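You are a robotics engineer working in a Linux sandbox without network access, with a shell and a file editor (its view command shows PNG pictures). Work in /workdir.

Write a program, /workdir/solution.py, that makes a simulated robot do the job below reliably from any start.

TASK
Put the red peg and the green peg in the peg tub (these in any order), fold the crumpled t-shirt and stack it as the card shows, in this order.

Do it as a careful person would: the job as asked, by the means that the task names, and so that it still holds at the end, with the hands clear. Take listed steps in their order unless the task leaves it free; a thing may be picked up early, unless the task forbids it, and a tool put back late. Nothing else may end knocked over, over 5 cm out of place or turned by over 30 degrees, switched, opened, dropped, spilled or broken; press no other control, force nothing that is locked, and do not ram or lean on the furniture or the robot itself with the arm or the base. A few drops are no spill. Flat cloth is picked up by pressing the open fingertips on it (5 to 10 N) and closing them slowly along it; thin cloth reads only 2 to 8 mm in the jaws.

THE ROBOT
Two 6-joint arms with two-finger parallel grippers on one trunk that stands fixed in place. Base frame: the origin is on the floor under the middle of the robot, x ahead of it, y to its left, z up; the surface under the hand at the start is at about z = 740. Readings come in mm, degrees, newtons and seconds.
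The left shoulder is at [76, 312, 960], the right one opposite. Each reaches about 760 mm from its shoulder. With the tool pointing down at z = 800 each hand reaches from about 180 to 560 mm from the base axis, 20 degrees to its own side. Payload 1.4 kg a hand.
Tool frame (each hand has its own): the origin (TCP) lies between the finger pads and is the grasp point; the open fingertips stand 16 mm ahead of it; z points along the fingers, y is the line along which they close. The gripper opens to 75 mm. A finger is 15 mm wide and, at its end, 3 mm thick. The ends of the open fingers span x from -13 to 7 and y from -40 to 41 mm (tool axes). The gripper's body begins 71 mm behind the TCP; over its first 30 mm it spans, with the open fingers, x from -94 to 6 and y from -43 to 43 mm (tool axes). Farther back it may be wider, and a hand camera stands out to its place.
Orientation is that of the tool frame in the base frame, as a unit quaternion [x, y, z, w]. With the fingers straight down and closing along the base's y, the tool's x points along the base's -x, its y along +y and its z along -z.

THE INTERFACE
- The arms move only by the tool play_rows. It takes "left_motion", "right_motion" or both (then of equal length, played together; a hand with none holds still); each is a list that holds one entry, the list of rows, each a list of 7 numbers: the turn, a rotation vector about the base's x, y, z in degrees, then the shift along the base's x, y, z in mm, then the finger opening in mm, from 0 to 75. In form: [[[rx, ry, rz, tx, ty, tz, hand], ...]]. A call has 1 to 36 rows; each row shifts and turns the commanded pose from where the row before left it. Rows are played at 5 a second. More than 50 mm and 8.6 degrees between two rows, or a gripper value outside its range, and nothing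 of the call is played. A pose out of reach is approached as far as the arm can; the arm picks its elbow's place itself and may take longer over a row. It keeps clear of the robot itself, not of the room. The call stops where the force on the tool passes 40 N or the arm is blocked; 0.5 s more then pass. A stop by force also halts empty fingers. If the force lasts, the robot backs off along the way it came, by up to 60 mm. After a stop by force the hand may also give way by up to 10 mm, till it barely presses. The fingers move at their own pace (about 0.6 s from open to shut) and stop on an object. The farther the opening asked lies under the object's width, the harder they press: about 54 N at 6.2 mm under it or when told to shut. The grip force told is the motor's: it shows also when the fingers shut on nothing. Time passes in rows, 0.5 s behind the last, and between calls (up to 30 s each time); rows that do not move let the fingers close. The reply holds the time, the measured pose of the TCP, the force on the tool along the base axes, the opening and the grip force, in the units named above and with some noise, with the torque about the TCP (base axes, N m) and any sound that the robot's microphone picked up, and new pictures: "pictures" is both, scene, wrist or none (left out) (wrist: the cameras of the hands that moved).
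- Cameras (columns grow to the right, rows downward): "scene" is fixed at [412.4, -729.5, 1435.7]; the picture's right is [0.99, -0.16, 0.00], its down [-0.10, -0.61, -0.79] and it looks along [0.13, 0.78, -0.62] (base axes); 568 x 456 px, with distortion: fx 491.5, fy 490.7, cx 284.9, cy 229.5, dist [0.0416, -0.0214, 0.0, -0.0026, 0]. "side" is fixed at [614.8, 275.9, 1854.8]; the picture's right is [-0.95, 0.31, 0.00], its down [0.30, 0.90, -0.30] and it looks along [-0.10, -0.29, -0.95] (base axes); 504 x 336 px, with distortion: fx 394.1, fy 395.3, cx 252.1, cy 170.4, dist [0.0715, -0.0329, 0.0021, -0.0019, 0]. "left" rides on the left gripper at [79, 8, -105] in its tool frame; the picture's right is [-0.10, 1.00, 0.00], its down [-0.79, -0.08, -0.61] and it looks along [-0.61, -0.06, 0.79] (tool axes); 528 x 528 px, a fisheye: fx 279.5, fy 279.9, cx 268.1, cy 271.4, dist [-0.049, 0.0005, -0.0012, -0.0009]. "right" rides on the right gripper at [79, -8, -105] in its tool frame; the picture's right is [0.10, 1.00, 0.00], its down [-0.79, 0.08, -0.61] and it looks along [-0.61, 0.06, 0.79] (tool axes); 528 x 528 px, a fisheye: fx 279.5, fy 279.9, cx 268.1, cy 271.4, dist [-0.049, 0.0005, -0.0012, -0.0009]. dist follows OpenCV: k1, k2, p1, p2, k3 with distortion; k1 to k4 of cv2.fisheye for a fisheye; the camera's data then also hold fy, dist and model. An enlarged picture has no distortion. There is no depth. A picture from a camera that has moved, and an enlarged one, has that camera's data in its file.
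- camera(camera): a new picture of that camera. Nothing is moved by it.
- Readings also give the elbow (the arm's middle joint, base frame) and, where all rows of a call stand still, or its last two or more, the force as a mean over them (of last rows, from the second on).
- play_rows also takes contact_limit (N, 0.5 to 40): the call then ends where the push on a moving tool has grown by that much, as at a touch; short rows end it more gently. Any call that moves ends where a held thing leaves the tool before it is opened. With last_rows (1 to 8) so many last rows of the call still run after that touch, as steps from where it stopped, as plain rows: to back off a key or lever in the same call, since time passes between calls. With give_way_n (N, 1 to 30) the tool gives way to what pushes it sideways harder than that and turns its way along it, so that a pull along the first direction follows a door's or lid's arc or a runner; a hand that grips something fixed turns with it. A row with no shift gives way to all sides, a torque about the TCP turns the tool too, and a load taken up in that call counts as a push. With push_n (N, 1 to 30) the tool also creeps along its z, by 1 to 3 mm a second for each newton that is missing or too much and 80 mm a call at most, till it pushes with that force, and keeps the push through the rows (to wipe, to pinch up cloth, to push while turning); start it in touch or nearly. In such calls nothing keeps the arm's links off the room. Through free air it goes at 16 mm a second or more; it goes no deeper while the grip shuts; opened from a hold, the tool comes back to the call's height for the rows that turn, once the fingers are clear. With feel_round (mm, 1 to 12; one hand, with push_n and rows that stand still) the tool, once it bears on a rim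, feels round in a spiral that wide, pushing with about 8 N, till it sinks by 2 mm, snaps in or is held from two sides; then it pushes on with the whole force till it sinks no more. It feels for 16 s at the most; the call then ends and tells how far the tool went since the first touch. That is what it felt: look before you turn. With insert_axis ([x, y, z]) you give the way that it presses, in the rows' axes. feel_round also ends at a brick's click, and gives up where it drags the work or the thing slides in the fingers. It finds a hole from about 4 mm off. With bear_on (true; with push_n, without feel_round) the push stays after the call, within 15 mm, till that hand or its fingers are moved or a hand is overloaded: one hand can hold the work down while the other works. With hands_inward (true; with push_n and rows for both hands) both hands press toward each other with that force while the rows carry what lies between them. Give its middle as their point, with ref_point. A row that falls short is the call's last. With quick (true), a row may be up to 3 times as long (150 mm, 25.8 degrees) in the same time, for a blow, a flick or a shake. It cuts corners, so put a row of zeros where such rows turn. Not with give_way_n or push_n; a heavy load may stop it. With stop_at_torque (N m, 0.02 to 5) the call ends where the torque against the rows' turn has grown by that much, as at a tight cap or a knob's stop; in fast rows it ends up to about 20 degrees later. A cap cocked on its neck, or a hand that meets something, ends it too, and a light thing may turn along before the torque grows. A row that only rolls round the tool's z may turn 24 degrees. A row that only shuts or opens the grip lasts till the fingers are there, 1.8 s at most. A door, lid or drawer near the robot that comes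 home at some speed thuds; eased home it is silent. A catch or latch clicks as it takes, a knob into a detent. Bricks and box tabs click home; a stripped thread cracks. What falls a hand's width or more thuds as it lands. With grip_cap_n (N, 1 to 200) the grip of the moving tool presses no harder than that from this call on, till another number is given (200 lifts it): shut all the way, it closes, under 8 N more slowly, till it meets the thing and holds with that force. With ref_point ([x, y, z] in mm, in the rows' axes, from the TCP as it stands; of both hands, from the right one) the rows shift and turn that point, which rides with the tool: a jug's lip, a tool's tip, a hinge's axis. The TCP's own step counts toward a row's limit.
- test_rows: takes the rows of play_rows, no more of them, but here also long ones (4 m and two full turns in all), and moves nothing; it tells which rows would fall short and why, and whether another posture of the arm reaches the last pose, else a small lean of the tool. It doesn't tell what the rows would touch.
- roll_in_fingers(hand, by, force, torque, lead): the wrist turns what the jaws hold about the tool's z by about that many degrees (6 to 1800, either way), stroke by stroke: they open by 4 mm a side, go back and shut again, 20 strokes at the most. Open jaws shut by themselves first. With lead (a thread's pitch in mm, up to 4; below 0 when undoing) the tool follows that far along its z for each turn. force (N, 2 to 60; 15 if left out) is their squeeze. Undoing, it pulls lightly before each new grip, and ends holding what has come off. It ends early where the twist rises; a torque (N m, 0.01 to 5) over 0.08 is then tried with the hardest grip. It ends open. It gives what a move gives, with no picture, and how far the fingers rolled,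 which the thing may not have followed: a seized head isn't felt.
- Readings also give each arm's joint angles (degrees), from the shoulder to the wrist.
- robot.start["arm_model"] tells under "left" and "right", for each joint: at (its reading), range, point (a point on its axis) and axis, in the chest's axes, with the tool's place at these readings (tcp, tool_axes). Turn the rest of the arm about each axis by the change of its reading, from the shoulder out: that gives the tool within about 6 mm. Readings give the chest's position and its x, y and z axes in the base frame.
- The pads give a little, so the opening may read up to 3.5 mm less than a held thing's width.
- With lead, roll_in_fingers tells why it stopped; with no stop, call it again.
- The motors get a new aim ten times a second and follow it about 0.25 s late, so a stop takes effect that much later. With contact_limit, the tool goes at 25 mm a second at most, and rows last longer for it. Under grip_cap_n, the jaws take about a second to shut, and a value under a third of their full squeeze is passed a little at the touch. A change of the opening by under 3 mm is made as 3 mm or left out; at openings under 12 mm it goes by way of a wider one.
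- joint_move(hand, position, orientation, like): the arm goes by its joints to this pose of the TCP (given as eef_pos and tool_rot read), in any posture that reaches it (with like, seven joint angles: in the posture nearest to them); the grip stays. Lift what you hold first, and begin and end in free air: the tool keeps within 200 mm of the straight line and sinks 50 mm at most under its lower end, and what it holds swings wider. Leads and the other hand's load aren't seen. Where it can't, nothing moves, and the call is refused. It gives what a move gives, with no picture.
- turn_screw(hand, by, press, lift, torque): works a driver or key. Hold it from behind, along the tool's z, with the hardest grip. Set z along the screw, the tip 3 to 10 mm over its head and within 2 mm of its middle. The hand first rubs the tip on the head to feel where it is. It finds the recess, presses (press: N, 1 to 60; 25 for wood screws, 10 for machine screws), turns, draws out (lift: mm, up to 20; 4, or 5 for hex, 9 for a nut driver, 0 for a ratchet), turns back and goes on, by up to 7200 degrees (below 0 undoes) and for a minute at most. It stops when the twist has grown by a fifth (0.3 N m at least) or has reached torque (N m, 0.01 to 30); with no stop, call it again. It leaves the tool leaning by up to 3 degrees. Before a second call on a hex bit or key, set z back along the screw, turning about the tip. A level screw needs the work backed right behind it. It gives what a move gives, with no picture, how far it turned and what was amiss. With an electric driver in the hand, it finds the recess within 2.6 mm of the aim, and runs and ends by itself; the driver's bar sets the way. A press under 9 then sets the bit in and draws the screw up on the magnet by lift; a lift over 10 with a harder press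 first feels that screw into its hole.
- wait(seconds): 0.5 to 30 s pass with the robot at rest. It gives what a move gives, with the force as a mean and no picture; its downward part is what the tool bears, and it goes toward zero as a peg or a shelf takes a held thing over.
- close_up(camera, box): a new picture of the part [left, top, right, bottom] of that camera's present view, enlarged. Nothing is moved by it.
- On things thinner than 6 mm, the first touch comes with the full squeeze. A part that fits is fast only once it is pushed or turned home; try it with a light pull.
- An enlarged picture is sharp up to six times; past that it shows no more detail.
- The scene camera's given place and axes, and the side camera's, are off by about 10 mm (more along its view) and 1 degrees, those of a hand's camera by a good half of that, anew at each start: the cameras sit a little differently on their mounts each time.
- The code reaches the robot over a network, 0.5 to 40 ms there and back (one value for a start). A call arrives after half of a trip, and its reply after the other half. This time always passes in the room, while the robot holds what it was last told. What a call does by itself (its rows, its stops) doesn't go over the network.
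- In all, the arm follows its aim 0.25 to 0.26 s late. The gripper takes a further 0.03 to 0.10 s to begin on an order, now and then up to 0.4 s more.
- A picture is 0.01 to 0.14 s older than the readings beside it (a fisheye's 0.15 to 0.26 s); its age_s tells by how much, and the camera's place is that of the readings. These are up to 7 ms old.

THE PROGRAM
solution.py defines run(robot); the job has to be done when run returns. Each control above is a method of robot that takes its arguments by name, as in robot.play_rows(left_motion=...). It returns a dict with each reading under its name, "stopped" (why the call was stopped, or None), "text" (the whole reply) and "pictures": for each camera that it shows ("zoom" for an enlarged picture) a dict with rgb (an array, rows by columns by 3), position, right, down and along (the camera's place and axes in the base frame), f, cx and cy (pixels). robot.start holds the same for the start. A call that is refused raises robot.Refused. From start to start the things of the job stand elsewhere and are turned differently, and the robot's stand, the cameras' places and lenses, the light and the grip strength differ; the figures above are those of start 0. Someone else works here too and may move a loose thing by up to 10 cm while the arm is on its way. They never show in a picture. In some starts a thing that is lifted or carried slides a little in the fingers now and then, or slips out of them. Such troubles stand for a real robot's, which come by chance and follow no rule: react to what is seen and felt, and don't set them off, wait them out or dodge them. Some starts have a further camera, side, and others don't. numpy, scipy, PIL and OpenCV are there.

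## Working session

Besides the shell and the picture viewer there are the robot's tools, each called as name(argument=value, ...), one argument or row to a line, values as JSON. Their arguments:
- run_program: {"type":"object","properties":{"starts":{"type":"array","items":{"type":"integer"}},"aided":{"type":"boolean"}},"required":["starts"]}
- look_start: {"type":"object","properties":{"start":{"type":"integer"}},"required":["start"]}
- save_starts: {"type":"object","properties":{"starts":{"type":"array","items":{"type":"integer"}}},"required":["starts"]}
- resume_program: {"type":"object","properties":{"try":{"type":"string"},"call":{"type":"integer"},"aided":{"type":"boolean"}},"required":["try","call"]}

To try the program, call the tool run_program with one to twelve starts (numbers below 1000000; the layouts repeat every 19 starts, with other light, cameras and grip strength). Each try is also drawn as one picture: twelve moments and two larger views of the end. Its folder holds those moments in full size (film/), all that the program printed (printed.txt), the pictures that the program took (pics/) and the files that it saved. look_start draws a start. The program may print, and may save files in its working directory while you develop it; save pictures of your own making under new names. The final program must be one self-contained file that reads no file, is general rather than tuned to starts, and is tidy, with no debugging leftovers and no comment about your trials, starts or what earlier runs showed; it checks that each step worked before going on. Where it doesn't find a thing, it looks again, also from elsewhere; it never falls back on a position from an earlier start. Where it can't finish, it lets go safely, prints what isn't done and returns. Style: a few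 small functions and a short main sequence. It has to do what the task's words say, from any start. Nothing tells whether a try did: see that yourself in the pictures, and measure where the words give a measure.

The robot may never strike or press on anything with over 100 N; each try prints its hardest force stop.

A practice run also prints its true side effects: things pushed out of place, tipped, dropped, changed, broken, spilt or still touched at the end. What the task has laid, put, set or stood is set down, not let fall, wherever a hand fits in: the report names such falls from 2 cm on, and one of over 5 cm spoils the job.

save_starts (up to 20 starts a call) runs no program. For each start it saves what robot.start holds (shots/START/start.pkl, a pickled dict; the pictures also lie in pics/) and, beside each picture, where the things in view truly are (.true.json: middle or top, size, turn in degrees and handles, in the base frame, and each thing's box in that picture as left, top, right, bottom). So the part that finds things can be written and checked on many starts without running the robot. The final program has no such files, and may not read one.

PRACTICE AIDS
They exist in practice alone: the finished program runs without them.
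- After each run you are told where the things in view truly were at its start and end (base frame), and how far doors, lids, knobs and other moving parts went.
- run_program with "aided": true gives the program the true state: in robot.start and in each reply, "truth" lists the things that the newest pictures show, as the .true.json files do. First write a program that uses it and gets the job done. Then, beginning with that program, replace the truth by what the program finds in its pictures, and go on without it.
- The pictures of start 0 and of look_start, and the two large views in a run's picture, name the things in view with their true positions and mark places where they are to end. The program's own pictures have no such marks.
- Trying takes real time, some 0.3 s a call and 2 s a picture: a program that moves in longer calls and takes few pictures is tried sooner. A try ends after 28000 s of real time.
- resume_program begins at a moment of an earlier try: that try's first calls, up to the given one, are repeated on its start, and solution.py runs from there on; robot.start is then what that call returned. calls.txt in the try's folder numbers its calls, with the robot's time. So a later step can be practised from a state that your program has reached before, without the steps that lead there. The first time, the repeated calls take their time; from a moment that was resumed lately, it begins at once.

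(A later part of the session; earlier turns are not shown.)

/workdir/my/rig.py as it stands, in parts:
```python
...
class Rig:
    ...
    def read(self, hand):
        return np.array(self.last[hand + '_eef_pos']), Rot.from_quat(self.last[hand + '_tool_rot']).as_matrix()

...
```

```bash
cd /workdir; cat my/rig.py my/things.py
```

```text
# ---------------------------------------------------------------- the two arms

def pose(xy, height, yaw, tilt=0.0, lean=0.0, grip=0.0):
    """A waypoint: the place of the fingertips, the turn of the tool and the opening."""
    return np.array([xy[0], xy[1], TABLE + height, yaw, tilt, lean, grip], float)


def other(hand):
    return 'left' if hand == 'right' else 'right'


class Rig:
    """Moves the fingertips along waypoints and takes pictures whose pose is known."""

    def __init__(self, robot):
        self.robot, self.last = robot, robot.start
        self.errors = {hand: np.zeros(12) for hand in BASE}
        self.sent, self.aim, self.hidden, self.table = {}, {}, {}, None
        for hand in BASE:
            self.settle(hand, OPEN)

    def settle(self, hand, grip):
        """Takes the place where the hand is as its aim."""
        self.sent[hand] = self.read(hand)
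        pos, rot = bent(hand, *self.sent[hand], self.errors[hand])
        yaw, tilt, lean = Rot.from_matrix(rot @ tool(0)).as_euler('ZYX', degrees=True)
        self.aim[hand] = np.r_[pos + rot @ TIP, bearing(hand, pos) + wrap(yaw - bearing(hand, pos)), -tilt, lean, grip]

    def read(self, hand):
        return np.array(self.last[hand + '_eef_pos']), Rot.from_quat(self.last[hand + '_tool_rot']).as_matrix()

    def tip(self, hand):
        pos, rot = bent(hand, *self.read(hand), self.errors[hand])
        return pos + rot @ TIP

    def width(self, hand):
        return self.last[hand + '_grip_width']

    def order(self, hand, waypoint):
        """The pose that the motors must read to bring the fingertips to a waypoint."""
        tip, rot = bent(hand, waypoint[:3], tool(*waypoint[3:6]), -self.errors[hand])
        rot = within_reach(hand, tip, rot)
        return tip - rot @ TIP, rot

    def step(self, hand, pos, rot):
        return np.r_[Rot.from_matrix(rot @ self.sent[hand][1].T).as_rotvec(degrees=True), pos - self.sent[hand][0]]

    def rows(self, goals, speed, quick):
        """Rows that take the hands from their aims to the goals together."""
        limits = np.array([min(speed / 5, 120 if quick else 44), 25 if quick else 8.3])
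        gaps = [goals[hand] - self.aim[hand] for hand in goals]
        count = int(np.ceil(max(1, *(length(gap[:3]) / limits[0] for gap in gaps), *(length(gap[3:6]) / limits[1] for gap in gaps))))
        rows = {hand: [] for hand in goals}
        for share in np.arange(1, count + 1) / count:
            waypoints = {hand: self.aim[hand] + share * gap for hand, gap in zip(goals, gaps)}
            orders = {hand: self.order(hand, waypoint) for hand, waypoint in waypoints.items()}
            parts = int(np.ceil(max(1, *(length(self.step(hand, *order)[:3]) / limits[1] for hand, order in orders.items()))))
            for left in range(parts, 0, -1):
                for hand, order in orders.items():
                    step = np.round(self.step(hand, *order) / left, 1)
                    self.sent[hand] = self.sent[hand][0] + step[3:], turn(step[:3]) @ self.sent[hand][1]
                    rows[hand].append([*step, waypoints[hand][6]])
        self.aim.update({hand: goal.copy() for hand, goal in goals.items()})
        return rows

    def play(self, rows, **options):
        """Plays rows in as many calls as they need; tells whether all were played."""
        for first in range(0, len(next(iter(rows.values()))), 36):
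            self.last = self.robot.play_rows(**{hand + '_motion': [np.array(r[first:first + 36]).tolist()] for hand, r in rows.items()}, **options)
            report(self, rows, first)  # dev
            short = bool(self.last['stopped']) or 'out of reach' in self.last['text']
            if short:
                for hand in rows:
                    self.settle(hand, rows[hand][first:first + 36][-1][6])
                return False
        return True

    def go(self, paths, speed=240.0, **options):
        """Takes each hand through its waypoints, leg by leg together."""
        paths = {hand: np.atleast_2d(path) for hand, path in paths.items()}
        legs = [self.rows({hand: path[min(i, len(path) - 1)] for hand, path in paths.items()}, pace, options.get('quick'))
                for i, pace in enumerate(np.broadcast_to(speed, max(map(len, paths.values()))))]
        return self.play({hand: [row for leg in legs for row in leg[hand]] for hand in paths}, **options)

    def grip(self, hands, opening):
        """Opens or shuts the fingers where they are."""
        for _ in range(2):
            if self.go({hand: np.r_[self.aim[hand][:6], opening] for hand in hands}):
                return

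    def let_go(self, hands, opening, height=None):
        """Opens the fingers, after sinking straight down to a height if one is given, and lifts the hands clear."""
        if height is not None:
            self.go({hand: np.r_[self.aim[hand][:2], TABLE + height, self.aim[hand][3:]] for hand in hands}, 160)
        self.go({hand: [np.r_[self.aim[hand][:6] + (0, 0, up, 0, 0, 0), opening] for up in (1.2, 2.4, 3.6, 110)] for hand in hands}, [6.5, 6.5, 6.5, 220])

    def shot(self, hand):
        return hand, self.read(hand), self.robot.camera(camera=hand)['pictures'][hand]

    def look(self, hand):
        self.last = self.robot.wait(seconds=0.5)
        return locate(self.shot(hand), self.hidden[hand], self.errors[hand], self.table)

    def dash(self, paths):
        """A quick move of empty hands through free air."""
        return self.go(paths, 450, quick=True)

    def draw_in(self):
        """Draws both hands in toward their shoulders before they swing to the front, clear of anything beside the table."""
        self.go({hand: [pose(BASE[hand][:2] + 190 * way(angle), 260, angle, 30, grip=OPEN) for angle in (bearing(hand, self.aim[hand]), 0)] for hand in BASE})

    def tour(self):
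        """Shots of the table from many poses of both hands."""
        shots = []
        for poses in SURVEY:
            self.go({hand: np.r_[p, OPEN] for hand, p in zip(BASE, poses)})
            shots += [self.shot(hand) for hand in BASE]
        return shots

    def survey(self):
        """Views of the whole table; the first time it learns the errors of both arms from them."""
        shots = self.tour()
        if self.table is not None:
            return [locate(shot, self.hidden[shot[0]], self.errors[shot[0]], self.table) for shot in shots]
        masks = {hand: finger_mask([View(shot[2]) for shot in shots if shot[0] == hand]) for hand in BASE}
        self.hidden = {hand: ndimage.binary_dilation(mask, iterations=3) for hand, mask in masks.items()}
        self.errors, views = calibrate(shots, self.hidden, {hand: finger_tips(mask) for hand, mask in masks.items()})
        self.table = chart(views)
        return views

    def overview(self, hand):
        """A view from high above, with the other hand out of the way."""
        self.dash({other(hand): PARK[other(hand)], hand: OVERVIEW[hand]})
        return self.look(hand)


SURVEY = [((300, 260, 980, -10, 0, 0), (330, -150, 980, 20, 0, 0)),
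          ((430, 230, 920, 10, 0, 0), (430, -330, 920, -20, 0, 0)),
          ((480, 130, 940, -30, 12, 0), (440, -420, 950, -70, 0, 0)),
          ((350, 130, 930, -80, 0, 0), (480, -200, 930, 50, 8, 0)),
          ((335, 110, 1110, -140, -17, 18), (400, -400, 960, 60, 0, 0)),
          ((260, 300, 980, -30, 0, 0), (300, -215, 1090, 140, -20, -13))]
OVERVIEW = {'left': np.r_[SURVEY[-2][0], OPEN], 'right': np.r_[SURVEY[-1][1], OPEN]}
PARK = {'left': pose((280, 260), 220, -30, grip=OPEN), 'right': pose((280, -450), 220, -10, grip=OPEN)}


# ---------------------------------------------------------------- pegs, tub and pile

class Block:
    """A box that stands on the table; its size is length, width, height and how much smaller its foot is than its top."""

    def __init__(self, centre, facing, size):
        self.centre, self.facing, self.size = np.array(centre, float), facing, np.array(size, float)
        self.axes = np.array([way(facing), way(facing + 90)])

    def corners(self):
        return np.array([at(self.centre + (self.size[:2] - less) * (i, j) @ self.axes, height)
                         for i in (-0.5, 0.5) for j in (-0.5, 0.5) for height, less in ((0, self.size[3]), (self.size[2], 0))])

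    def distance(self, xy):
        """How far places lie outside its foot."""
        return (np.abs((xy - self.centre) @ self.axes.T) - self.size[:2] / 2).max(-1)

    def cover(self, view, grid):
        """The cells of the table that it hides from a view."""
        d = self.corners() - view.place
        return grid.fill(hull((view.place + d * (TABLE - view.place[2]) / np.minimum(d[:, 2:], -1))[:, :2]))


def hull(points):
    return cv2.convexHull(np.float32(points))[:, 0].astype(float)


def climb(score, guess, steps):
    """The arguments near a guess at which a score is highest."""
    simplex = guess + np.vstack([np.zeros(len(steps)), np.diag(steps)])
    return optimize.minimize(lambda x: -score(x), guess, method='Nelder-Mead', options={'initial_simplex': simplex, 'xatol': 0.4, 'fatol': np.inf}).x


def evidence(view, grid, colour, height=0.0):
    """For each cell: 1 where it shows the colour, -1 where it shows another, 0 where the view doesn't tell."""
    rgb, seen = view.above(grid, height)
    masks = colours(rgb)
    return seen * np.where(masks[colour], 1, ~masks['grey'] * -1)


def agreed(views, colour, height):
    """The cells of a level plane that show a colour in most of the views that look down on them."""
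    return sum(evidence(view, MAP, colour, height) * ((view.place[2] - TABLE) / length(MAP.points() - view.place)) ** 4 for view in views) > 0.02


def blobs(mask, least):
    """The connected parts of a mask on the map that have at least that area, as places."""
    parts, count = ndimage.label(mask)
    return [MAP.xy(np.argwhere(parts == k)) for k in np.flatnonzero(np.bincount(parts[mask], minlength=1) * MAP.cell ** 2 >= least)]


def fit_block(views, colour, guess):
    """The block near a guess whose outline best matches a colour in the views."""
    grid = Grid(guess.centre - guess.size[0] - 40, guess.centre + guess.size[0] + 40, max(1.0, guess.size[0] / 100))
    views = sorted(views, key=lambda view: -np.abs(evidence(view, grid, colour))[guess.cover(view, grid)].mean() * unit(view.place - at(guess.centre, 0))[2])[:3]
    maps = [evidence(view, grid, colour) for view in views]
    block = lambda x: Block(x[:2], x[2], guess.size)
    return block(climb(lambda x: sum(m[block(x).cover(view, grid)].sum() for view, m in zip(views, maps)), np.r_[guess.centre, guess.facing], (8, 8, 8)))


def spread(places):
    """The heading along which places spread most, and how far they spread along and across it."""
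    sizes, axes = np.linalg.eigh(np.cov(places.T))
    return heading(axes[:, 1]), *np.sqrt(12 * sizes[::-1].clip(1))


def find_peg(views, colour):
    """The peg of a colour: a slim blot that isn't part of a print on yellow cloth."""
    yellow, found = agreed(views, 'yellow', 8), []
    for places in blobs(ndimage.binary_closing(agreed(views, colour, 8), iterations=2), 250):
        facing, long, wide = spread(places)
        inside = MAP.fill(hull(places))
        doubt = abs(np.log(long / 70)) + abs(np.log(wide / 20)) / 2 + 2 * yellow[ndimage.binary_dilation(inside, iterations=5) & ~inside].mean()
        found.append((doubt, facing, *places.mean(0)))
    log('pegs', colour, np.round(found, 2).tolist())  # dev
    return fit_block(views, colour, Block(min(found)[2:], min(found)[1], PEG)) if found and min(found)[0] < 1 else None


def find_tub(views):
    """The tub: the largest blue blot."""
    places = max(blobs(agreed(views, 'blue', 25), 3000), key=len, default=None)
    if places is not None:
        return fit_block(views, 'blue', Block(places.mean(0), spread(places)[0], TUB))


def find_pile(views):
    """The pile, facing the way of its collars: the print's sun stands between its waves and the collar."""
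    suns, waves = (blobs(agreed(views, colour, PILE[2]), 1200) for colour in ('red', 'teal'))
    pairs = [(abs(length(sun.mean(0) - wave.mean(0)) - 55), sun.mean(0), wave.mean(0)) for sun in suns for wave in waves]
    doubt, sun, wave = min(pairs, key=lambda pair: pair[0], default=(99, 0, 0))
    if doubt < 20:
        return fit_block(views, 'cloth', Block(sun + 30 * unit(sun - wave), heading(sun - wave), PILE))


PEG, TUB, PILE = (72, 18, 14, 0), (128, 98, 45, 22), (212, 178, 34, 0)
```

```bash
cd /workdir; cat my/pegs.py my/shirt.py my/spread.py
```

```text
# ---------------------------------------------------------------- putting the pegs away

def in_tub(views, tub, colour):
    outside = tub.distance(MAP.xy(np.argwhere(agreed(views, colour, 12))))
    return (outside < 0).sum() > max(50, 0.9 * (outside < 40).sum())


def peg_stance(hand, peg, blocks):
    return stance(hand, at(peg.centre, 0), peg.facing, 1, blocks)


def tub_stance(hand, tub, blocks):
    return stance(hand, at(tub.centre - 10 * way(bearing(hand, tub.centre)), 28), tub.facing, 0.1, blocks, steepest=55)


def take_peg(rig, hand, peg, turned):
    """Picks a peg up; tells whether the fingers hold it."""
    rig.dash({hand: PARK[hand], other(hand): PARK[other(hand)]})
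    if rig.go({hand: [pose(peg.centre, height, *turned, grip=50) for height in (110, 30, -2)]}, [240, 160, 60]):
        rig.grip([hand], 0)
    rig.go({hand: rig.aim[hand] + (0, 0, 110, 0, 0, 0, 0)}, 160)
    return 5 < rig.width(hand) < 30


def set_down(rig, hand, xy, height, turned):
    """Sets what the hand holds down at a place or, if the way there is barred, where it has got to."""
    there = rig.go({hand: [pose(xy, h, *turned) for h in (110, 70, height)]}, [200, 160, 60])
    rig.let_go([hand], min(OPEN, rig.width(hand) + 14), None if there else height)


def place_in_tub(rig, hand, tub, offset, blocks):
    """Lowers the peg into the tub, after a look whether the tub still stands there; tells whether it could."""
    for _ in range(3):
        turned = tub_stance(hand, tub, blocks)[1]
        if turned is None or not rig.go({hand: pose(tub.centre, 110, *turned)}):
            return False
        seen = find_tub([rig.look(hand)])
        log('tub', vars(tub), seen and vars(seen))  # dev
        if seen is None or length(seen.centre - tub.centre) < 30:
            break
        tub = seen
    set_down(rig, hand, tub.centre + offset * tub.axes[0], 16 + max(0, turned[1] - 35) / 2, turned)
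    return True


def shared_spot(views):
    """The free place on the table that both hands reach best."""
    free = MAP.xy(np.argwhere(ndimage.distance_transform_edt(agreed(views, 'wood', 0)) * MAP.cell > 45))
    free = free[free[:, 0] > 300]
    return free[np.max([length(free - BASE[hand][:2]) for hand in BASE], 0).argmin()]


def move_peg(rig, views, colour, peg, tub, blocks):
    """Takes a peg to the tub or, if no hand reaches both, to where the other hand can take it."""
    takes = {hand: peg_stance(hand, peg, blocks + [tub]) for hand in BASE}
    hand = min(BASE, key=lambda hand: takes[hand][0] + min(100, tub_stance(hand, tub, blocks)[0]))
    log('move', colour, hand, takes)  # dev
    if takes[hand][1] and take_peg(rig, hand, peg, takes[hand][1]) and not place_in_tub(rig, hand, tub, 13 if colour == 'red' else -13, blocks):
        spot = shared_spot(views)
        set_down(rig, hand, spot, 4, stance(hand, at(spot, 0), bearing(other(hand), spot), 0.2, blocks)[1] or rig.aim[hand][3:6])


def stow_pegs(rig, views, blocks):
    """Puts both pegs in the tub; gives the tub and the colours of the pegs that aren't in it."""
    left = ['red', 'green']
    for _ in range(9):
        tub = find_tub(views)
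        if tub:
            left = [colour for colour in ('red', 'green') if not in_tub(views, tub, colour)]
        if not left:
            break
        pegs = [(colour, peg) for colour in left if (peg := find_peg(views, colour))]
        log('stow', left, tub and vars(tub), [(c, vars(p)) for c, p in pegs])  # dev
        if tub and pegs:
            move_peg(rig, views, *pegs[0], tub, blocks)
            rig.dash(PARK)
            views = [rig.overview(hand) for hand in BASE]
        else:
            views = rig.survey()
    return tub, left


# ---------------------------------------------------------------- seeing the shirt

WORK = Grid((100, -800), (800, 400), 2.0)
HALF_OUTLINE = np.array([(0, 0), (158, 0), (164, 256), (205, 250), (235, 340), (139, 397), (53, 438), (0, 420)], float)
OUTLINE = np.r_[HALF_OUTLINE, HALF_OUTLINE[-2:0:-1] * (-1, 1)]
CORNERS = {'sleeve': ((228, 320), (1, 0.3)), 'hem': ((158, 0), (1, -1))}


class Flat:
    """Where the shirt lies if it is flat. Its own axes: u from its middle to the left of the way it faces, v from its hem."""

    def __init__(self, x):
        self.facing = wrap(x[2])
        self.axes = np.array([way(x[2] + 90), way(x[2])])
        self.hem = x[:2] - 215 * self.axes[1]

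    def place(self, uv):
        return self.hem + np.asarray(uv) @ self.axes

    def own(self, xy):
        return (xy - self.hem) @ self.axes.T


class Shirt:
    """The loose shirt as a view shows it."""

    def __init__(self, view, blocks):
        rgb, seen = view.above(WORK, 3)
        masks = colours(rgb)
        for block in blocks:
            seen &= ~ndimage.binary_dilation(block.cover(view, WORK), iterations=6)
        parts, count = ndimage.label(ndimage.binary_opening(ndimage.binary_closing(masks['cloth'] & seen, iterations=2)))
        self.mask = ndimage.binary_fill_holes(parts == np.argmax([0, *ndimage.sum(masks['yellow'], parts, range(1, count + 1))])) & (count > 0)
        self.evidence = np.where(self.mask, 1, np.where(seen & ~masks['dark'], -1, -0.3))
        self.places = WORK.xy(np.argwhere(self.mask))
        self.print = self.mask & (masks['red'] | masks['teal'])
        self.face_up = self.print.sum() * WORK.cell ** 2 > 2500

    def around(self, place):
        return self.places[length(self.places - place) < 40]

    def inward(self, place):
        """The way from a place on the outline into the cloth."""
        return unit(self.around(place).mean(0) - place)

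    def tip(self, score):
        """The corner of the outline that scores highest, sharp ones first."""
        return max(hull(self.places), key=lambda place: score(place) - 0.06 * len(self.around(place)) * WORK.cell ** 2)

    def fit(self, facings=(0, 90, 180, 270), beyond=0):
        """The flat shirt that matches best what lies beyond an x, and the share of it that doesn't match."""
        evidence = self.evidence * (WORK.points()[..., 0] > beyond)

        def overlap(x):
            flat = Flat(x)
            return evidence[WORK.fill(flat.place(OUTLINE))].sum() + self.print[WORK.fill(flat.place([(-80, 210), (80, 210), (80, 340), (-80, 340)]))].sum()

        flat = Flat(max((climb(overlap, np.r_[self.places.mean(0), facing], (15, 15, 8)) for facing in facings), key=overlap))
        inside = WORK.fill(flat.place(OUTLINE))
        return flat, ((evidence[inside] == -1).sum() + (evidence[~inside] == 1).sum()) / (evidence[inside] != 0).sum()

    def corner(self, flat, part, side):
        """The place of a sleeve's end or of a corner of the hem; side is 1 where u is positive, else -1."""
        where, outward = np.array(CORNERS[part]) * (side, 1)
        gaps = length(self.places - flat.place(where))
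        near = self.places[gaps < gaps.min() + 70]
        return near[(near @ (outward @ flat.axes)).argmax()]

    def edge(self, flat, side, low, high):
        """The outline's u on one side as a straight line over v (slope, offset), from where it shows between two values of v."""
        own = flat.own(self.places)
        rim = np.array([(side * (side * band[:, 0]).max(), v) for v in range(low, high, 10) if len(band := own[abs(own[:, 1] - v) < 3])])
        rim = rim[self.evidence[tuple(np.int32(WORK.cells(flat.place(rim + (8 * side, 0)))).T)] == -1]
        return stats.theilslopes(*rim.T)[:2] if len(rim) > 3 else None


# ---------------------------------------------------------------- spreading the shirt

LEFT_Y = -145.0


def see_shirt(rig, blocks, tag=''):
    view = rig.overview('right')
    shirt = Shirt(view, blocks)
    snap(rig, tag, view, blocks)  # dev
    return shirt


def grasp_pose(hand, edge, inward, bite, opening, blocks):
    """The waypoint from which the fingers gather a bite of cloth from its edge, or None if it is out of reach."""
    xy = edge + (bite - opening / 2) * inward
    turned = stance(hand, at(xy, -4), heading(inward) + 90, 0.4, blocks, leans=(0,))[1]
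    return turned and pose(xy, 0, *turned, grip=opening)


def holds(rig, hands):
    return all(rig.width(hand) > 0.7 for hand in hands)


def pinch(rig, spots, depth=11):
    """Presses the open fingertips on the cloth at these waypoints and closes them along it; tells whether all hold it."""
    lifted = lambda spot, by, shut=0: spot + (0, 0, by, 0, 0, 0, -shut * spot[6])
    log('pinch', spots)  # dev
    if not rig.dash({hand: lifted(spot, 130) for hand, spot in spots.items()}):
        return False
    rig.go({hand: [lifted(spot, 36), lifted(spot, 2)] for hand, spot in spots.items()}, [220, 60])
    low = {hand: max(rig.tip(hand)[2] - spot[2], 0) - depth for hand, spot in spots.items()}
    steps = ((2, 0), (0.8, 0), (-1.6, 1), (-0.4, 1), (0.8, 1))
    if not rig.go({hand: [lifted(spot, low[hand] + by, shut) for by, shut in steps] for hand, spot in spots.items()}, [70, 6.5, 6.5, 6.5, 6.5]):
        rig.grip(spots, 0)
    return holds(rig, spots)


def take(rig, shirt, edges, blocks, bite=26, opening=34):
    """Takes the cloth by a place on its edge with each hand, biting deeper where a hand came up empty."""
    for more in (0, 14):
        spots = {hand: grasp_pose(hand, edge, shirt.inward(edge), bite + more, opening + more, blocks)
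                 for hand, edge in edges.items() if not (more and holds(rig, [hand]))}
        if any(spot is None for spot in spots.values()):
            break
        if pinch(rig, spots) and holds(rig, edges):
            return True
        rig.let_go([hand for hand in spots if not holds(rig, [hand])] or spots, opening)
    rig.let_go(edges, opening)
    return False


def carry(rig, steps, speed=220):
    """Takes both hands through steps (left xy, height, right xy, height); the tools turn with the line between them."""
    first = {hand: rig.aim[hand].copy() for hand in BASE}
    paths = {hand: [] for hand in BASE}
    for left, left_height, right, right_height in steps:
        turned = wrap(heading(np.subtract(left, right)) - heading(first['left'] - first['right']))
        for hand, xy, height in (('left', left, left_height), ('right', right, right_height)):
            paths[hand].append(pose(xy, height, np.clip(first[hand][3] + turned, bearing(hand, xy) - 105, bearing(hand, xy) + 105)))
    return rig.go(paths, speed) and holds(rig, BASE)


def abreast(x, height, gap, rise=0.0):
    """A step with both hands at one x, the left one higher by rise."""
    return (x, LEFT_Y), height + rise, (x, LEFT_Y - gap), height


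def hang(rig, x, height, rise=0.0):
    """Lifts the shirt by both hands and draws them apart till it is taut; gives the gap between them along y, or None."""
    left, right = (rig.aim[hand].copy() for hand in BASE)
    gap = np.sqrt(max(length(left[:2] - right[:2]), 260) ** 2 - rise ** 2) - 15
    rig.go({hand: rig.aim[hand] + (0, 0, 70, 0, 0, 0, 0) for hand in BASE})
    if not carry(rig, [abreast(x, height, gap, rise)]):
        return None
    for _ in range(6):
        lag = gap - (rig.tip('left') - rig.tip('right'))[1]
        log('stretch', round(gap), round(lag), np.round(rig.last['left_force']), np.round(rig.last['right_force']))  # dev
        if lag > 16 or gap > 500:
            break
        gap += 25
        if not carry(rig, [abreast(x, height, gap, rise)], 130):
            return None
    return gap - max(lag, 0) - 6


def spread_out(rig, shirt, left, right, path, blocks):
    """Hangs the shirt from two places and lays it down along a path of (x, height); tells whether that worked."""
    if not take(rig, shirt, {'left': left, 'right': right}, blocks):
        return False
    gap = hang(rig, 420, 450)
    laid = gap and carry(rig, [abreast(x, height, gap) for x, height in path])
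    rig.let_go(BASE, 40, None if laid else 60)
    return laid


def string_out(rig, shirt, tip, blocks):
    """Hangs the shirt from one place and trails it over the table, so that its lowest corner ends up at the right."""
    if not take(rig, shirt, {'right': tip}, blocks, *((26, 34) if len(shirt.around(tip)) * WORK.cell ** 2 < 1500 else (45, 64))):
        return False
    start = rig.aim['right']
    path = [start + (0, 0, 140, 0, 0, 0, 0), pose((340, -420), 540, -15), pose((340, -690), 545, -45), pose((340, -400), 275, -15), pose((340, -115), 22, 30)]
    laid = rig.go({'right': path}) and holds(rig, ['right'])
    rig.let_go(['right'], 50, None if laid else 60)
    return laid


INWARD = ((595, 440), (570, 360), (400, 180), (238, 20))
OUTWARD = ((215, 450), (240, 370), (410, 190), (575, 45))


def named_corners(shirt, flat):
    """The shirt's corners by part and by the wearer's side."""
    return {(part, name): shirt.corner(flat, part, -side if shirt.face_up else side)
            for part in CORNERS for name, side in (('left', 1), ('right', -1))}


def next_hold(shirt, flat, blocks):
    """The two corners to take next, and the way the shirt will face after it is laid outward (None for its own left side)."""
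    corners = named_corners(shirt, flat)
    for left, right, facing in ((('sleeve', 'left'), ('hem', 'left'), None), (('sleeve', 'right'), ('hem', 'right'), 90),
                                (('hem', 'left'), ('hem', 'right'), 180), (('hem', 'right'), ('hem', 'left'), 180)):
        if all(grasp_pose(hand, corners[name], shirt.inward(corners[name]), 26, 34, blocks) is not None for hand, name in zip(BASE, (left, right))):
            return corners[left], corners[right], facing


def flatten(rig, blocks):
    """Spreads the shirt till it shows its own left sleeve and hem corner; gives it and those two places, or None."""
    strung, spreads, expected = False, 0, None
    for _ in range(LIMIT):
        shirt = see_shirt(rig, blocks, 'look')
        flat, misfit = shirt.fit() if expected is None else shirt.fit([expected])
        hold = next_hold(shirt, flat, blocks) if misfit < (0.25 if expected is None else 0.4) else None
        log('fit', round(flat.facing), round(misfit, 2), 'up' if shirt.face_up else 'down', hold, strung, spreads, expected)  # dev
        left, right = (shirt.tip(lambda place: place @ way(angle)) for angle in ((135, 20) if spreads else (90, -90)))
        if hold and hold[2] is None:
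            return shirt, *hold[:2]
        if hold:
            expected = hold[2] if spread_out(rig, shirt, *hold[:2], OUTWARD, blocks) else None
        elif 0 < spreads < 3 or strung and length(left - right) > 400:
            spreads, expected = spreads + 1 if spread_out(rig, shirt, left, right, INWARD, blocks) else 0, None
        else:
            middle = shirt.places.mean(0)
            tip = right if strung or spreads else shirt.tip(lambda place: length(place - middle) - max(0, length(place - BASE['right'][:2]) - 480))
            strung, spreads, expected = string_out(rig, shirt, tip, blocks), 0, None
```

```bash
cd /workdir; cat my/fold.py my/dev.py my/m2.py my/mock.py my/coll.py my/mk.sh
```

```text
# ---------------------------------------------------------------- folding

HALF_WIDTH = 94.0


def lay_and_fold_near_side(rig, shirt, sleeve, corner, blocks):
    """Lays the shirt face down with its collar to the left and turns the held side in; tells whether the rest lies flat."""
    if not take(rig, shirt, {'left': sleeve, 'right': corner}, blocks, 22, 28):
        return False
    gap = hang(rig, 450, 400, 70)
    both = lambda left_x, left_height, right_x, right_height: ((left_x, LEFT_Y), left_height, (right_x, LEFT_Y - gap), right_height)
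    path = [both(605, 460, 605, 390), both(420, 275, 420, 205), both(240, 125, 236, 52), both(250, 112, 246, 58), both(290, 70, 285, 44), both(322, 24, 306, 16)]
    if not (gap and carry(rig, path, [200, 200, 200, 110, 110, 110])):
        rig.let_go(BASE, 40, 60)
        return False
    rig.let_go(['right'], 30)
    rig.dash({'right': OVERVIEW['right']})
    view = rig.look('right')
    shirt = Shirt(view, blocks)
    snap(rig, 'held', view, blocks)  # dev
    flat, misfit = shirt.fit([90], 330)
    edge = shirt.edge(flat, 1, 100, 300)
    log('held', flat.hem, flat.facing, misfit, edge, flat.own(rig.tip('left')[:2]))  # dev
    more = np.clip(2 * (np.polyval(edge, 320) - HALF_WIDTH), -20, 80) if edge else 0
    rig.go({'left': rig.aim['left'] + (*(-more * flat.axes[0]), -6, 0, 0, 0, 0)}, 80)
    rig.let_go(['left'], 30)
    return misfit < 0.15 and not shirt.face_up


def fold_far_side(rig, blocks):
    shirt = see_shirt(rig, blocks, 'near')
    flat, misfit = shirt.fit([90], 330)
    near = shirt.edge(flat, 1, 40, 380)
    log('near', flat.hem, flat.facing, misfit, near)  # dev
    sleeve = shirt.corner(flat, 'sleeve', -1)
    spot = grasp_pose('right', sleeve, flat.axes[0], 22, 28, blocks)
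    if spot is None or not pinch(rig, {'right': spot}):
        rig.let_go(['right'], 30)
        return False
    flap = -flat.own(sleeve)[0] - HALF_WIDTH
    end = sleeve + (2 * flap - 20) * np.array([1, SLANT]) @ flat.axes
    log('far', flat.own(sleeve), flat.own(end), SLANT)  # dev
    rig.go({'right': [pose(spot[:2] + share * (end - spot[:2]), height, spot[3], (1 - share) * spot[4])
                      for share, height in ((0.12, 0.3 * flap), (0.5, 0.65 * flap), (0.85, 0.4 * flap + 5), (1, 18))]}, 150)
    rig.let_go(['right'], 30)
    shirt = see_shirt(rig, blocks, 'strip')
    log('strip', shirt.edge(flat, 1, 40, 380), shirt.edge(flat, -1, 40, 380))  # dev
    return True


# ---------------------------------------------------------------- dev helpers
import os, pickle, time
np.set_printoptions(suppress=True, linewidth=200, precision=1)
T0 = time.time()
START = int(os.getcwd().split('start')[-1].split('_')[0]) if 'start' in os.getcwd() else -1
CALLS = [0]


def log(*a):
    with open('log.txt', 'a') as f:
        print(*a, file=f)


def report(rig, rows, first):
    r = rig.last
    odd = [l for l in r['text'].split('\n') if not l.startswith(('time_s', 'left_', 'right_', 'chest', 'left joints allow', 'right joints allow'))]
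    log('  [%.1f|%.0f]' % (r['time_s'], time.time() - T0), *['%s %s e%s F%s w%.1f f%.0f' % (h[0], np.round(rig.tip(h)).astype(int), np.round(-rig.step(h, *rig.read(h))[[3, 4, 5, 0, 1, 2]] * -1).astype(int) if first + 36 >= len(rows[h]) else '-', np.round(r[h + '_force']).astype(int), rig.width(h), r[h + '_finger_force']) for h in rows], *odd)


def thing(r, name):
    return [t for t in r.get('truth', []) if t['name'] == name and 'centre' in t]


SEQ = [0]


def keep(tag, rig, **data):
    """Saves a state with the truth."""
    SEQ[0] += 1
    t = thing(rig.last, 'yellow t-shirt')
    if t:
        t = t[0]
        log('##', SEQ[0], tag, 't=%.1f' % rig.last['time_s'], 'open', t['lies_open'], 'top', t['top_z'], np.array(t['own_corners'] + [t['neck']]).astype(int).tolist())
    else:
        log('##', SEQ[0], tag, 't=%.1f' % rig.last['time_s'])
    state = {k: v for k, v in vars(rig).items() if k not in ('robot', 'last', 'table', 'hidden')}
    data = {k: (vars(v) if isinstance(v, View) else v) for k, v in data.items()}
    pickle.dump(dict(tag=tag, truth=t, time=rig.last['time_s'], state=state, **data), open('k%02d_%s.pkl' % (SEQ[0], tag), 'wb'))
    if not os.path.exists('rig.pkl'):
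        pickle.dump((rig.table, rig.hidden), open('rig.pkl', 'wb'))


def restore(robot, path):
    rig = Rig(robot)
    d = pickle.load(open(path, 'rb'))
    vars(rig).update(d['state'])
    rig.table, rig.hidden = pickle.load(open(os.path.dirname(path) + '/rig.pkl', 'rb'))
    return rig, d


def snap(rig, tag, view, blocks, **data):
    rig.last['truth'] = rig.robot.camera(camera='scene').get('truth', []) if AIDED[0] else []
    keep(tag, rig, view=view, blocks=[vars(b) for b in blocks], **data)


AIDED = [True]

LIMIT = 9
SLANT = (0.1, 0.2, 0.3)[START % 3]


def run(robot):
    rig = Rig(robot)
    rig.draw_in()
    views = rig.survey()
    pile = find_pile(views)
    tub, left = stow_pegs(rig, views, [pile])
    blocks = [pile, tub]
    found = flatten(rig, blocks)
    done = found and lay_and_fold_near_side(rig, *found, blocks) and fold_far_side(rig, blocks)
    print(left, bool(found), done)
"""python3 my/mock.py 'expr' view-globs... : dry run of solution.py pieces with saved views"""
import sys,glob,pickle,os
os.makedirs('/tmp/mock_start16',exist_ok=True); os.chdir('/tmp/mock_start16'); os.system('rm -f *')
C={}; exec(open("/workdir/my/coll.py").read(),C)
exec(open('/workdir/solution.py').read())
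def view_of(d):
    v=View.__new__(View); vars(v).update(d); return v
files=[f for p in sys.argv[2:] for f in sorted(glob.glob('/workdir/'+p))]
class Mock:
    def __init__(s):
        s.start=pickle.load(open('/workdir/shots/16/start.pkl','rb')); s.r=dict(s.start); s.t=0
    def play_rows(s,left_motion=None,right_motion=None,**k):
        r=s.r=dict(s.r,stopped=None,text=''); n=len((left_motion or right_motion)[0]); worst=99
        assert not(left_motion and right_motion) or len(left_motion[0])==len(right_motion[0])
        for i in range(n):
            P={}
            for h,m in (('left',left_motion),('right',right_motion)):
                if m:
                    row=np.array(m[0][i]); lim=3 if k.get('quick') else 1
                    assert length(row[:3])<=8.6*lim and length(row[3:6])<=50*lim and 0<=row[6]<=75,(h,row)
                    r[h+'_eef_pos']=np.array(r[h+'_eef_pos'])+row[3:6]; r[h+'_tool_rot']=(Rot.from_rotvec(row[:3],degrees=True)*Rot.from_quat(r[h+'_tool_rot'])).as_quat(); r[h+'_grip_width']=max(row[6],WIDTH)
                R=Rot.from_quat(r[h+'_tool_rot']).as_matrix(); tip=r[h+'_eef_pos']+R@TIP
                if m and slack(h,tip,R)<0: r['text']+=' SLACK %s %d %s %.0f'%(h,i,np.int32(tip),slack(h,tip,R))
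                y,t,l=Rot.from_matrix(R@tool(0)).as_euler('ZYX',degrees=True); P[h]=np.r_[tip,y,-t,l,0]
            worst=min(worst,C['gap'](P['left'],P['right']))
        if worst<25: r['text']+=' GAP %.0f'%worst
        s.t+=n/5+.5; r['time_s']=s.t; return r
    def wait(s,seconds): s.t+=seconds; return s.r
    def camera(s,camera): return {}
WIDTH=3
class Done(Exception): pass
def look(self,hand):
    if not files: raise Done
    d=pickle.load(open(files.pop(0),'rb')); return view_of(d['view'])
Rig.look=look; keep=lambda *a,**k:None
robot=Mock(); rig=Rig(robot); rig.dash(PARK)
blocks=[Block((335,381),3,PILE),Block((601,369),-85,TUB)]
try: exec(sys.argv[1])
except Done: pass
exec(open('/workdir/my/c2.py').read().split("A,B,K=[],[],[]")[0].replace("for f in sorted(glob","for f in [] and sorted(glob"))
_d=np.load('/workdir/my/caps.npz'); X=_d['x'].reshape(-1,7).copy(); F=_d['F']
X[0]=(0,18,0,-25,25,-80,8); X[1]=(0,-18,0,-25,-25,-80,8)
X=np.r_[X,[[-80,-28,-102,-80,28,-102,15],[-9,-28,-102,-9,28,-102,15],[79,0,-130,79,0,-135,18]]]; F=np.r_[F,0,0,0]
def segd(p1,q1,p2,q2):
    d1,d2,r=q1-p1,q2-p2,p1-p2
    a,e,f,c,b=(d1*d1).sum(-1)+1e-6,(d2*d2).sum(-1)+1e-6,(d2*r).sum(-1),(d1*r).sum(-1),(d1*d2).sum(-1)
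    s=np.clip((b*f-c*e)/(a*e-b*b+1e-6),0,1); t=np.clip((b*s+f)/e,0,1); s=np.clip((b*t-c)/a,0,1)
    return length(r+d1*s[...,None]-d2*t[...,None])
def caps_of(hand,p):
    M=frames(hand,p)[F]
    return [np.einsum('cij,cj->ci',M,np.c_[q,np.ones(len(q))]) for q in (X[:,:3],X[:,3:6])]
def cgap(a,b): return (segd(a[0][:,None],a[1][:,None],b[0][None],b[1][None])-X[:,6][:,None]-X[:,6][None]).min()
def gap(L,R): return cgap(caps_of('left',L),caps_of('right',R))
def P(xy,h,yaw,tilt=0,lean=0): return np.array([xy[0],xy[1],TABLE+h,yaw,tilt,lean,0.])
def sl(hand,p): return slack(hand,p[:3],tool(*p[3:6]))
#!/bin/bash
cd /workdir/my; ./build.sh my/kin.py my/see.py my/rig.py my/things.py my/pegs.py my/shirt.py my/spread.py my/fold.py my/dev.py my/$1.py; python3 -m pyflakes ../solution.py 2>/dev/null
```

```bash
cd /workdir; cat my/e11.py my/e14.py my/e13.py; cat my/show.py my/d7.py my/lg.sh; ls runs | tail -30
```

```text
def side_view(rig, tag):
    r = rig.robot.camera(camera='scene')
    rig.robot.camera(camera='side') if 'side' in rig.robot.start['pictures'] else 0
    rig.last['truth'] = r['truth']
    keep(tag, rig)


def run(robot):
    rig, d = restore(robot, '/workdir/runs/022_start16/k02_sleeve.pkl')
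    l, r = np.array([431., -82]), np.array([290., -66])
    rig.go({'left': pose(l + (0, 170), 150, -30, 16, -12, 40), 'right': pose(r + (0, -110), 150, 45, 32, 0, 40)}, 450, quick=True)
    press(rig, {'left': pose(l, 0, -30, 16, -12, 40), 'right': pose(r, 0, 45, 32, 0, 40)})
    G = 138

    def path(*steps):
        out = {hand: [] for hand in BASE}
        for c, h, t, ly, lt, ry, rt, *ll in steps:
            out['left'].append(pose(c + G / 2 * way(t), h, ly, lt, *ll))
            out['right'].append(pose(c - G / 2 * way(t), h, ry, rt))
        return out

    y = 130
    if not rig.go(path(((360, -80), 70, 0, -30, 18, 48, 34, -12), ((360, -90), 280, 35, 0, 15, 75, 36, -22)), 200):
        return
    side_view(rig, 'half')
    rig.go(path(((370, -80), 440, 70, 40, 0, 105, 25, -15), ((425, y - 60), 460, 90, 60, -15, 120, 22), ((425, y), 440, 90, 60, -15, 120, 22)), 200)
    rig.last = robot.wait(seconds=0.6)
    side_view(rig, 'hang')
    at90 = lambda x, h: ((x, y), h, 90, 60, -15, 120, 25)
    rig.go(path(at90(425, 400), at90(225, 205)), 150)
    side_view(rig, 'mid')
    rig.go(path(at90(235, 175), at90(340, 115), at90(410, 55), at90(425, 30)), 130)
    side_view(rig, 'down')
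    ends = {hand: rig.aim[hand].copy() for hand in BASE}
    rig.go({hand: [p + (0, 0, 1, 0, 0, 0, 30), p + (20, 0, 8, 0, 0, 0, 30), p + (25, 0, 100, 0, 0, 0, 30)] for hand, p in ends.items()}, [5.1, 80, 220])
    rig.go({'left': pose((300, 420), 220, 0, grip=OPEN), 'right': pose((400, 60), 230, 50, grip=OPEN)}, 450, quick=True)
    view = rig.look('right')
    rig.last['truth'] = robot.camera(camera='scene')['truth']
    keep('laid', rig, view=view)


def run(robot):
    rig, d = restore(robot, '/workdir/runs/025_start16/k05_laid.pkl')
    l, r = np.array([287., 188]), np.array([291., 5])
    rig.go({'left': pose(l + (0, 120), 150, 60, -15, 0, 36), 'right': pose(r + (0, -80), 150, 120, 20, 0, 36)}, 450, quick=True)
    press(rig, {'left': pose(l, 0, 60, -12, 0, 36), 'right': pose(r, 0, 120, 15, 0, 36)})
    G = length(rig.tip('left') - rig.tip('right')) - 2

    def path(*steps):
        return {'left': [pose((x, y + G / 2), h, 60, -12) for x, y, h in steps], 'right': [pose((x, y - G / 2), h, 120, 15) for x, y, h in steps]}

    y = 381
    rig.go(path((310, 97, 80), (380, 97, 230), (400, 130, 300), (430, y, 300)), 180)
    rig.last = robot.wait(seconds=0.6)
    rig.last['truth'] = robot.camera(camera='scene')['truth']
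    keep('hang', rig)
    rig.go(path((430, y, 265), (260, y, 100), (228, y, 62)), 130)
    ends = {hand: rig.aim[hand].copy() for hand in BASE}
    rig.go({hand: [p + (0, 0, 1, 0, 0, 0, 34), p + (-10, 0, 10, 0, 0, 0, 34), p + (-10, 0, 100, 0, 0, 0, 34)] for hand, p in ends.items()}, [5.1, 80, 220])
    rig.go({'left': pose((380, 380), 200, 0, grip=OPEN), 'right': pose((300, -100), 230, 50, grip=OPEN)}, 450, quick=True)
    view = rig.look('left')
    rig.last['truth'] = robot.camera(camera='scene')['truth']
    keep('laid', rig, view=view)


def run(robot):
    rig, d = restore(robot, '/workdir/runs/011_start16/k01_y.pkl')
    pts = WORK.xy(np.argwhere(d['mask']))
    hem, u, v = frame(rig)
    s, h = farthest(pts, unit(u + 0.45 * v)) - 10 * v, farthest(pts, unit(u - v)) + 12 * v
    take(rig, {'left': (s, heading(-u)), 'right': (h, heading(-u))}, 28, 22)
    l, r = rig.aim['left'].copy(), rig.aim['right'].copy()
    gap = (s - h) @ v - 6
    yl, yr = -165, -165 - gap
    steps = [((l[0] + 30, l[1], 90), (r[0] + 20, r[1], 70)), ((400, yl, 450), (400, yr, 380)), ((510, yl, 440), (510, yr, 370)), ((520, yl, 400), (520, yr, 330)),
             ((380, yl, 275), (380, yr, 195)), ((240, yl + 4, 200), (240, yr, 108)),
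             ((240, yl, 130), (240, yr, 55)), ((280, yl, 85), (252, yr, 40)), ((325, yl, 45), (268, yr, 26)), ((342, yl, 18), (272, yr, 16))]
    rig.go({hand: [pose(step[i], step[i][2], p[3]) for step in steps] for i, (hand, p) in enumerate((('left', l), ('right', r)))}, [200] * 5 + [160] + [110] * 4)
    l, r = rig.aim['left'].copy(), rig.aim['right'].copy()
    rig.go({'left': [l + (0, 0, 1, 0, 0, 0, 28), l + (0, 0, 30, 0, 0, 0, 28), l + (0, 0, 100, 0, 0, 0, 28)],
            'right': [r + (0, 0, 1, 0, 0, 0, 28), r + (20, 0, 10, 0, 0, 0, 28), r + (25, 0, 100, 0, 0, 0, 28)]}, [5.1, 80, 220])
    pts = snap(rig, 'near')
    c = truth(rig)
    low = pts[pts[:, 1] < pts[:, 1].min() + 40]
    hem = np.array([low[:, 0].max() - 158, low[:, 1].min()])
    v = unit(c[4] - hem); u = np.array([-v[1], v[0]])
    s = farthest(pts, unit(-u + 0.2 * v))
    log(hem, v, s)
    flip(rig, {'right': (s, -(s - hem) @ u - 100)}, unit(u + 0.1 * v), sweep=0)
    pts = snap(rig, 'sleeve')
import sys,glob,pickle
exec(''.join(open(f'/workdir/my/{n}.py').read() for n in ('kin','see')))
sys.path.insert(0,'/workdir/my'); import cam
def view_of(d):
    v=View.__new__(View); vars(v).update(d); return v
def draw(f,G,key='view',mask=True):
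    d=pickle.load(open(f,'rb')); v=view_of(d[key]); im=v.above(G,float(__import__('os').environ.get('H',3)))[0]
    im=np.ascontiguousarray(im[::-1,::-1]); px=lambda q:tuple(np.int32(np.array(G.shape)-1-G.cells(q))[::-1].tolist())
    if d.get('truth'):
        t=d['truth']
        for n,q in zip(('H1','H2','S1','S2','N'),t['own_corners']+[t['neck']]):
            cv2.circle(im,px(q),2,(255,0,255),-1); cv2.putText(im,n,px(q),0,.4,(0,0,255),1)
    for line in d.get('lines',[]):
        cv2.polylines(im,[np.array([px(q) for q in line])],False,(0,255,255),1)
    for q in d.get('marks',[]): cv2.drawMarker(im,px(q),(255,255,255),0,8)
    return im
if __name__=='__main__':
    cell=float(sys.argv[1]); cols=int(sys.argv[2]); import os; G=Grid(*eval(os.environ.get("G","(140,-700),(700,160)")),cell)
    fs=[f for p in sys.argv[3:] for f in sorted(glob.glob(p))]
    fs=[f for f in fs if 'view' in pickle.load(open(f,'rb'))]
    cam.sheet([draw(f,G) for f in fs],cols,'/workdir/my/a.png',[f.split('start')[1].split('/')[0]+' '+f.split('/')[-1][1:-4] for f in fs])
exec(open('/workdir/my/sv.py').read())
for n in ('things','shirt'): exec(open(f'/workdir/my/{n}.py').read())
import time
ims=[];L=[]
for f in [f for p in sys.argv[1:] for f in sorted(glob.glob(p))]:
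    d=pickle.load(open(f,'rb'))
    if 'view' not in d: continue
    v=view_of(d['view']); t0=time.time()
    s=Shirt(v,[Block(t['centre'][:2],t['yaw']+90*('fold' in t['name']),PILE if 'fold' in t['name'] else TUB) for t in d['state'].get('boxes',[])])
    flat,bad=s.fit(); G=Grid((140,-760),(720,100),2.6)
    im=np.ascontiguousarray(v.above(G,3)[0][::-1,::-1]); px=lambda q:np.int32(np.array(G.shape)-1-G.cells(q))[...,::-1]
    cv2.polylines(im,[px(flat.place(OUTLINE))],True,(0,255,255),1)
    for p in CORNERS:
        for side in (1,-1): cv2.circle(im,tuple(px(s.corner(flat,p,side)).tolist()),3,(255,0,255),-1)
    ims.append(im); L.append('%s %.2f %s %.1fs'%(f.split('start')[1][:6],bad,'up' if s.face_up else '',time.time()-t0))
cam.sheet(ims,5,'/workdir/my/a.png',L)
#!/bin/bash
grep -v -e '^pegs' -e '^locate' -e '^calib' /workdir/runs/$1/log.txt | sed -e "s/np.float64//g; s/array//g" | tr '\n' '~' | sed -e "s/'size'[^}]*}//g; s/\([0-9]\.[0-9]\)[0-9]*/\1/g; s/'centre': //g; s/'facing': //g" | tr '~' '\n' | cut -c1-${2:-230}
016_start17
016_start18
017_start16
018_start16
019_start0
019_start1
019_start3
019_start4
020_start16
021_start0
021_start1
021_start3
021_start4
022_start16
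023_start16
024_start16
025_start16
026_start16
027_start0
027_start11
027_start12
027_start13
027_start14
027_start16
027_start18
027_start2
027_start5
027_start6
027_start7
027_start9
```

```bash
cd /workdir; cat > /tmp/t.py <<'E'
C={}; exec(open("/workdir/my/coll.py").read(),C)
import numpy as np
P,gap,sl=C['P'],C['gap'],C['sl']
for x in (238,245,250,260):
    print(x,[ (y,round(sl('left',P((x,-145),20,y)))) for y in range(-170,41,15)])
print('right',[ (y,round(sl('right',P((238,-560),20,y)))) for y in range(-160,61,15)])
for L in (P((322,-145),24,-90),P((322,-145),24,-60),P((322,-145),24,-120),P((322,-145),140,-90),P((322,-145),140,-20)):
  print([round(gap(L,R)) for R in (P((300,-215),350,140,-20,-13),P((300,-330),350,100,-20,-13),P((330,-380),300,60,-10,0),P((400,-400),220,60,0,0))])
E
python3 /tmp/t.py
```

```text
238 [(-170, -19), (-155, -21), (-140, -19), (-125, -14), (-110, -5), (-95, 5), (-80, 4), (-65, 4), (-50, 5), (-35, -1), (-20, -6), (-5, -8), (10, -8), (25, -5), (40, 1)]
245 [(-170, -16), (-155, -17), (-140, -15), (-125, -10), (-110, -2), (-95, 5), (-80, 3), (-65, 2), (-50, 3), (-35, 2), (-20, -3), (-5, -5), (10, -4), (25, -1), (40, 4)]
250 [(-170, -13), (-155, -15), (-140, -13), (-125, -8), (-110, 1), (-95, 4), (-80, 2), (-65, 2), (-50, 2), (-35, 5), (-20, 0), (-5, -2), (10, -2), (25, 1), (40, 7)]
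260 [(-170, -8), (-155, -10), (-140, -8), (-125, -3), (-110, 5), (-95, 2), (-80, 0), (-65, 0), (-50, 0), (-35, 2), (-20, 5), (-5, 3), (10, 3), (25, 6), (40, 12)]
right [(-160, 20), (-145, 35), (-130, 38), (-115, 41), (-100, 38), (-85, 28), (-70, 18), (-55, 23), (-40, 30), (-25, 37), (-10, 33), (5, 34), (20, 36), (35, 33), (50, 18)]
[32, 97, 90, 88]
[37, 102, 93, 80]
[34, 97, 98, 103]
[-28, 8, 6, 47]
[15, 51, 38, 55]
```

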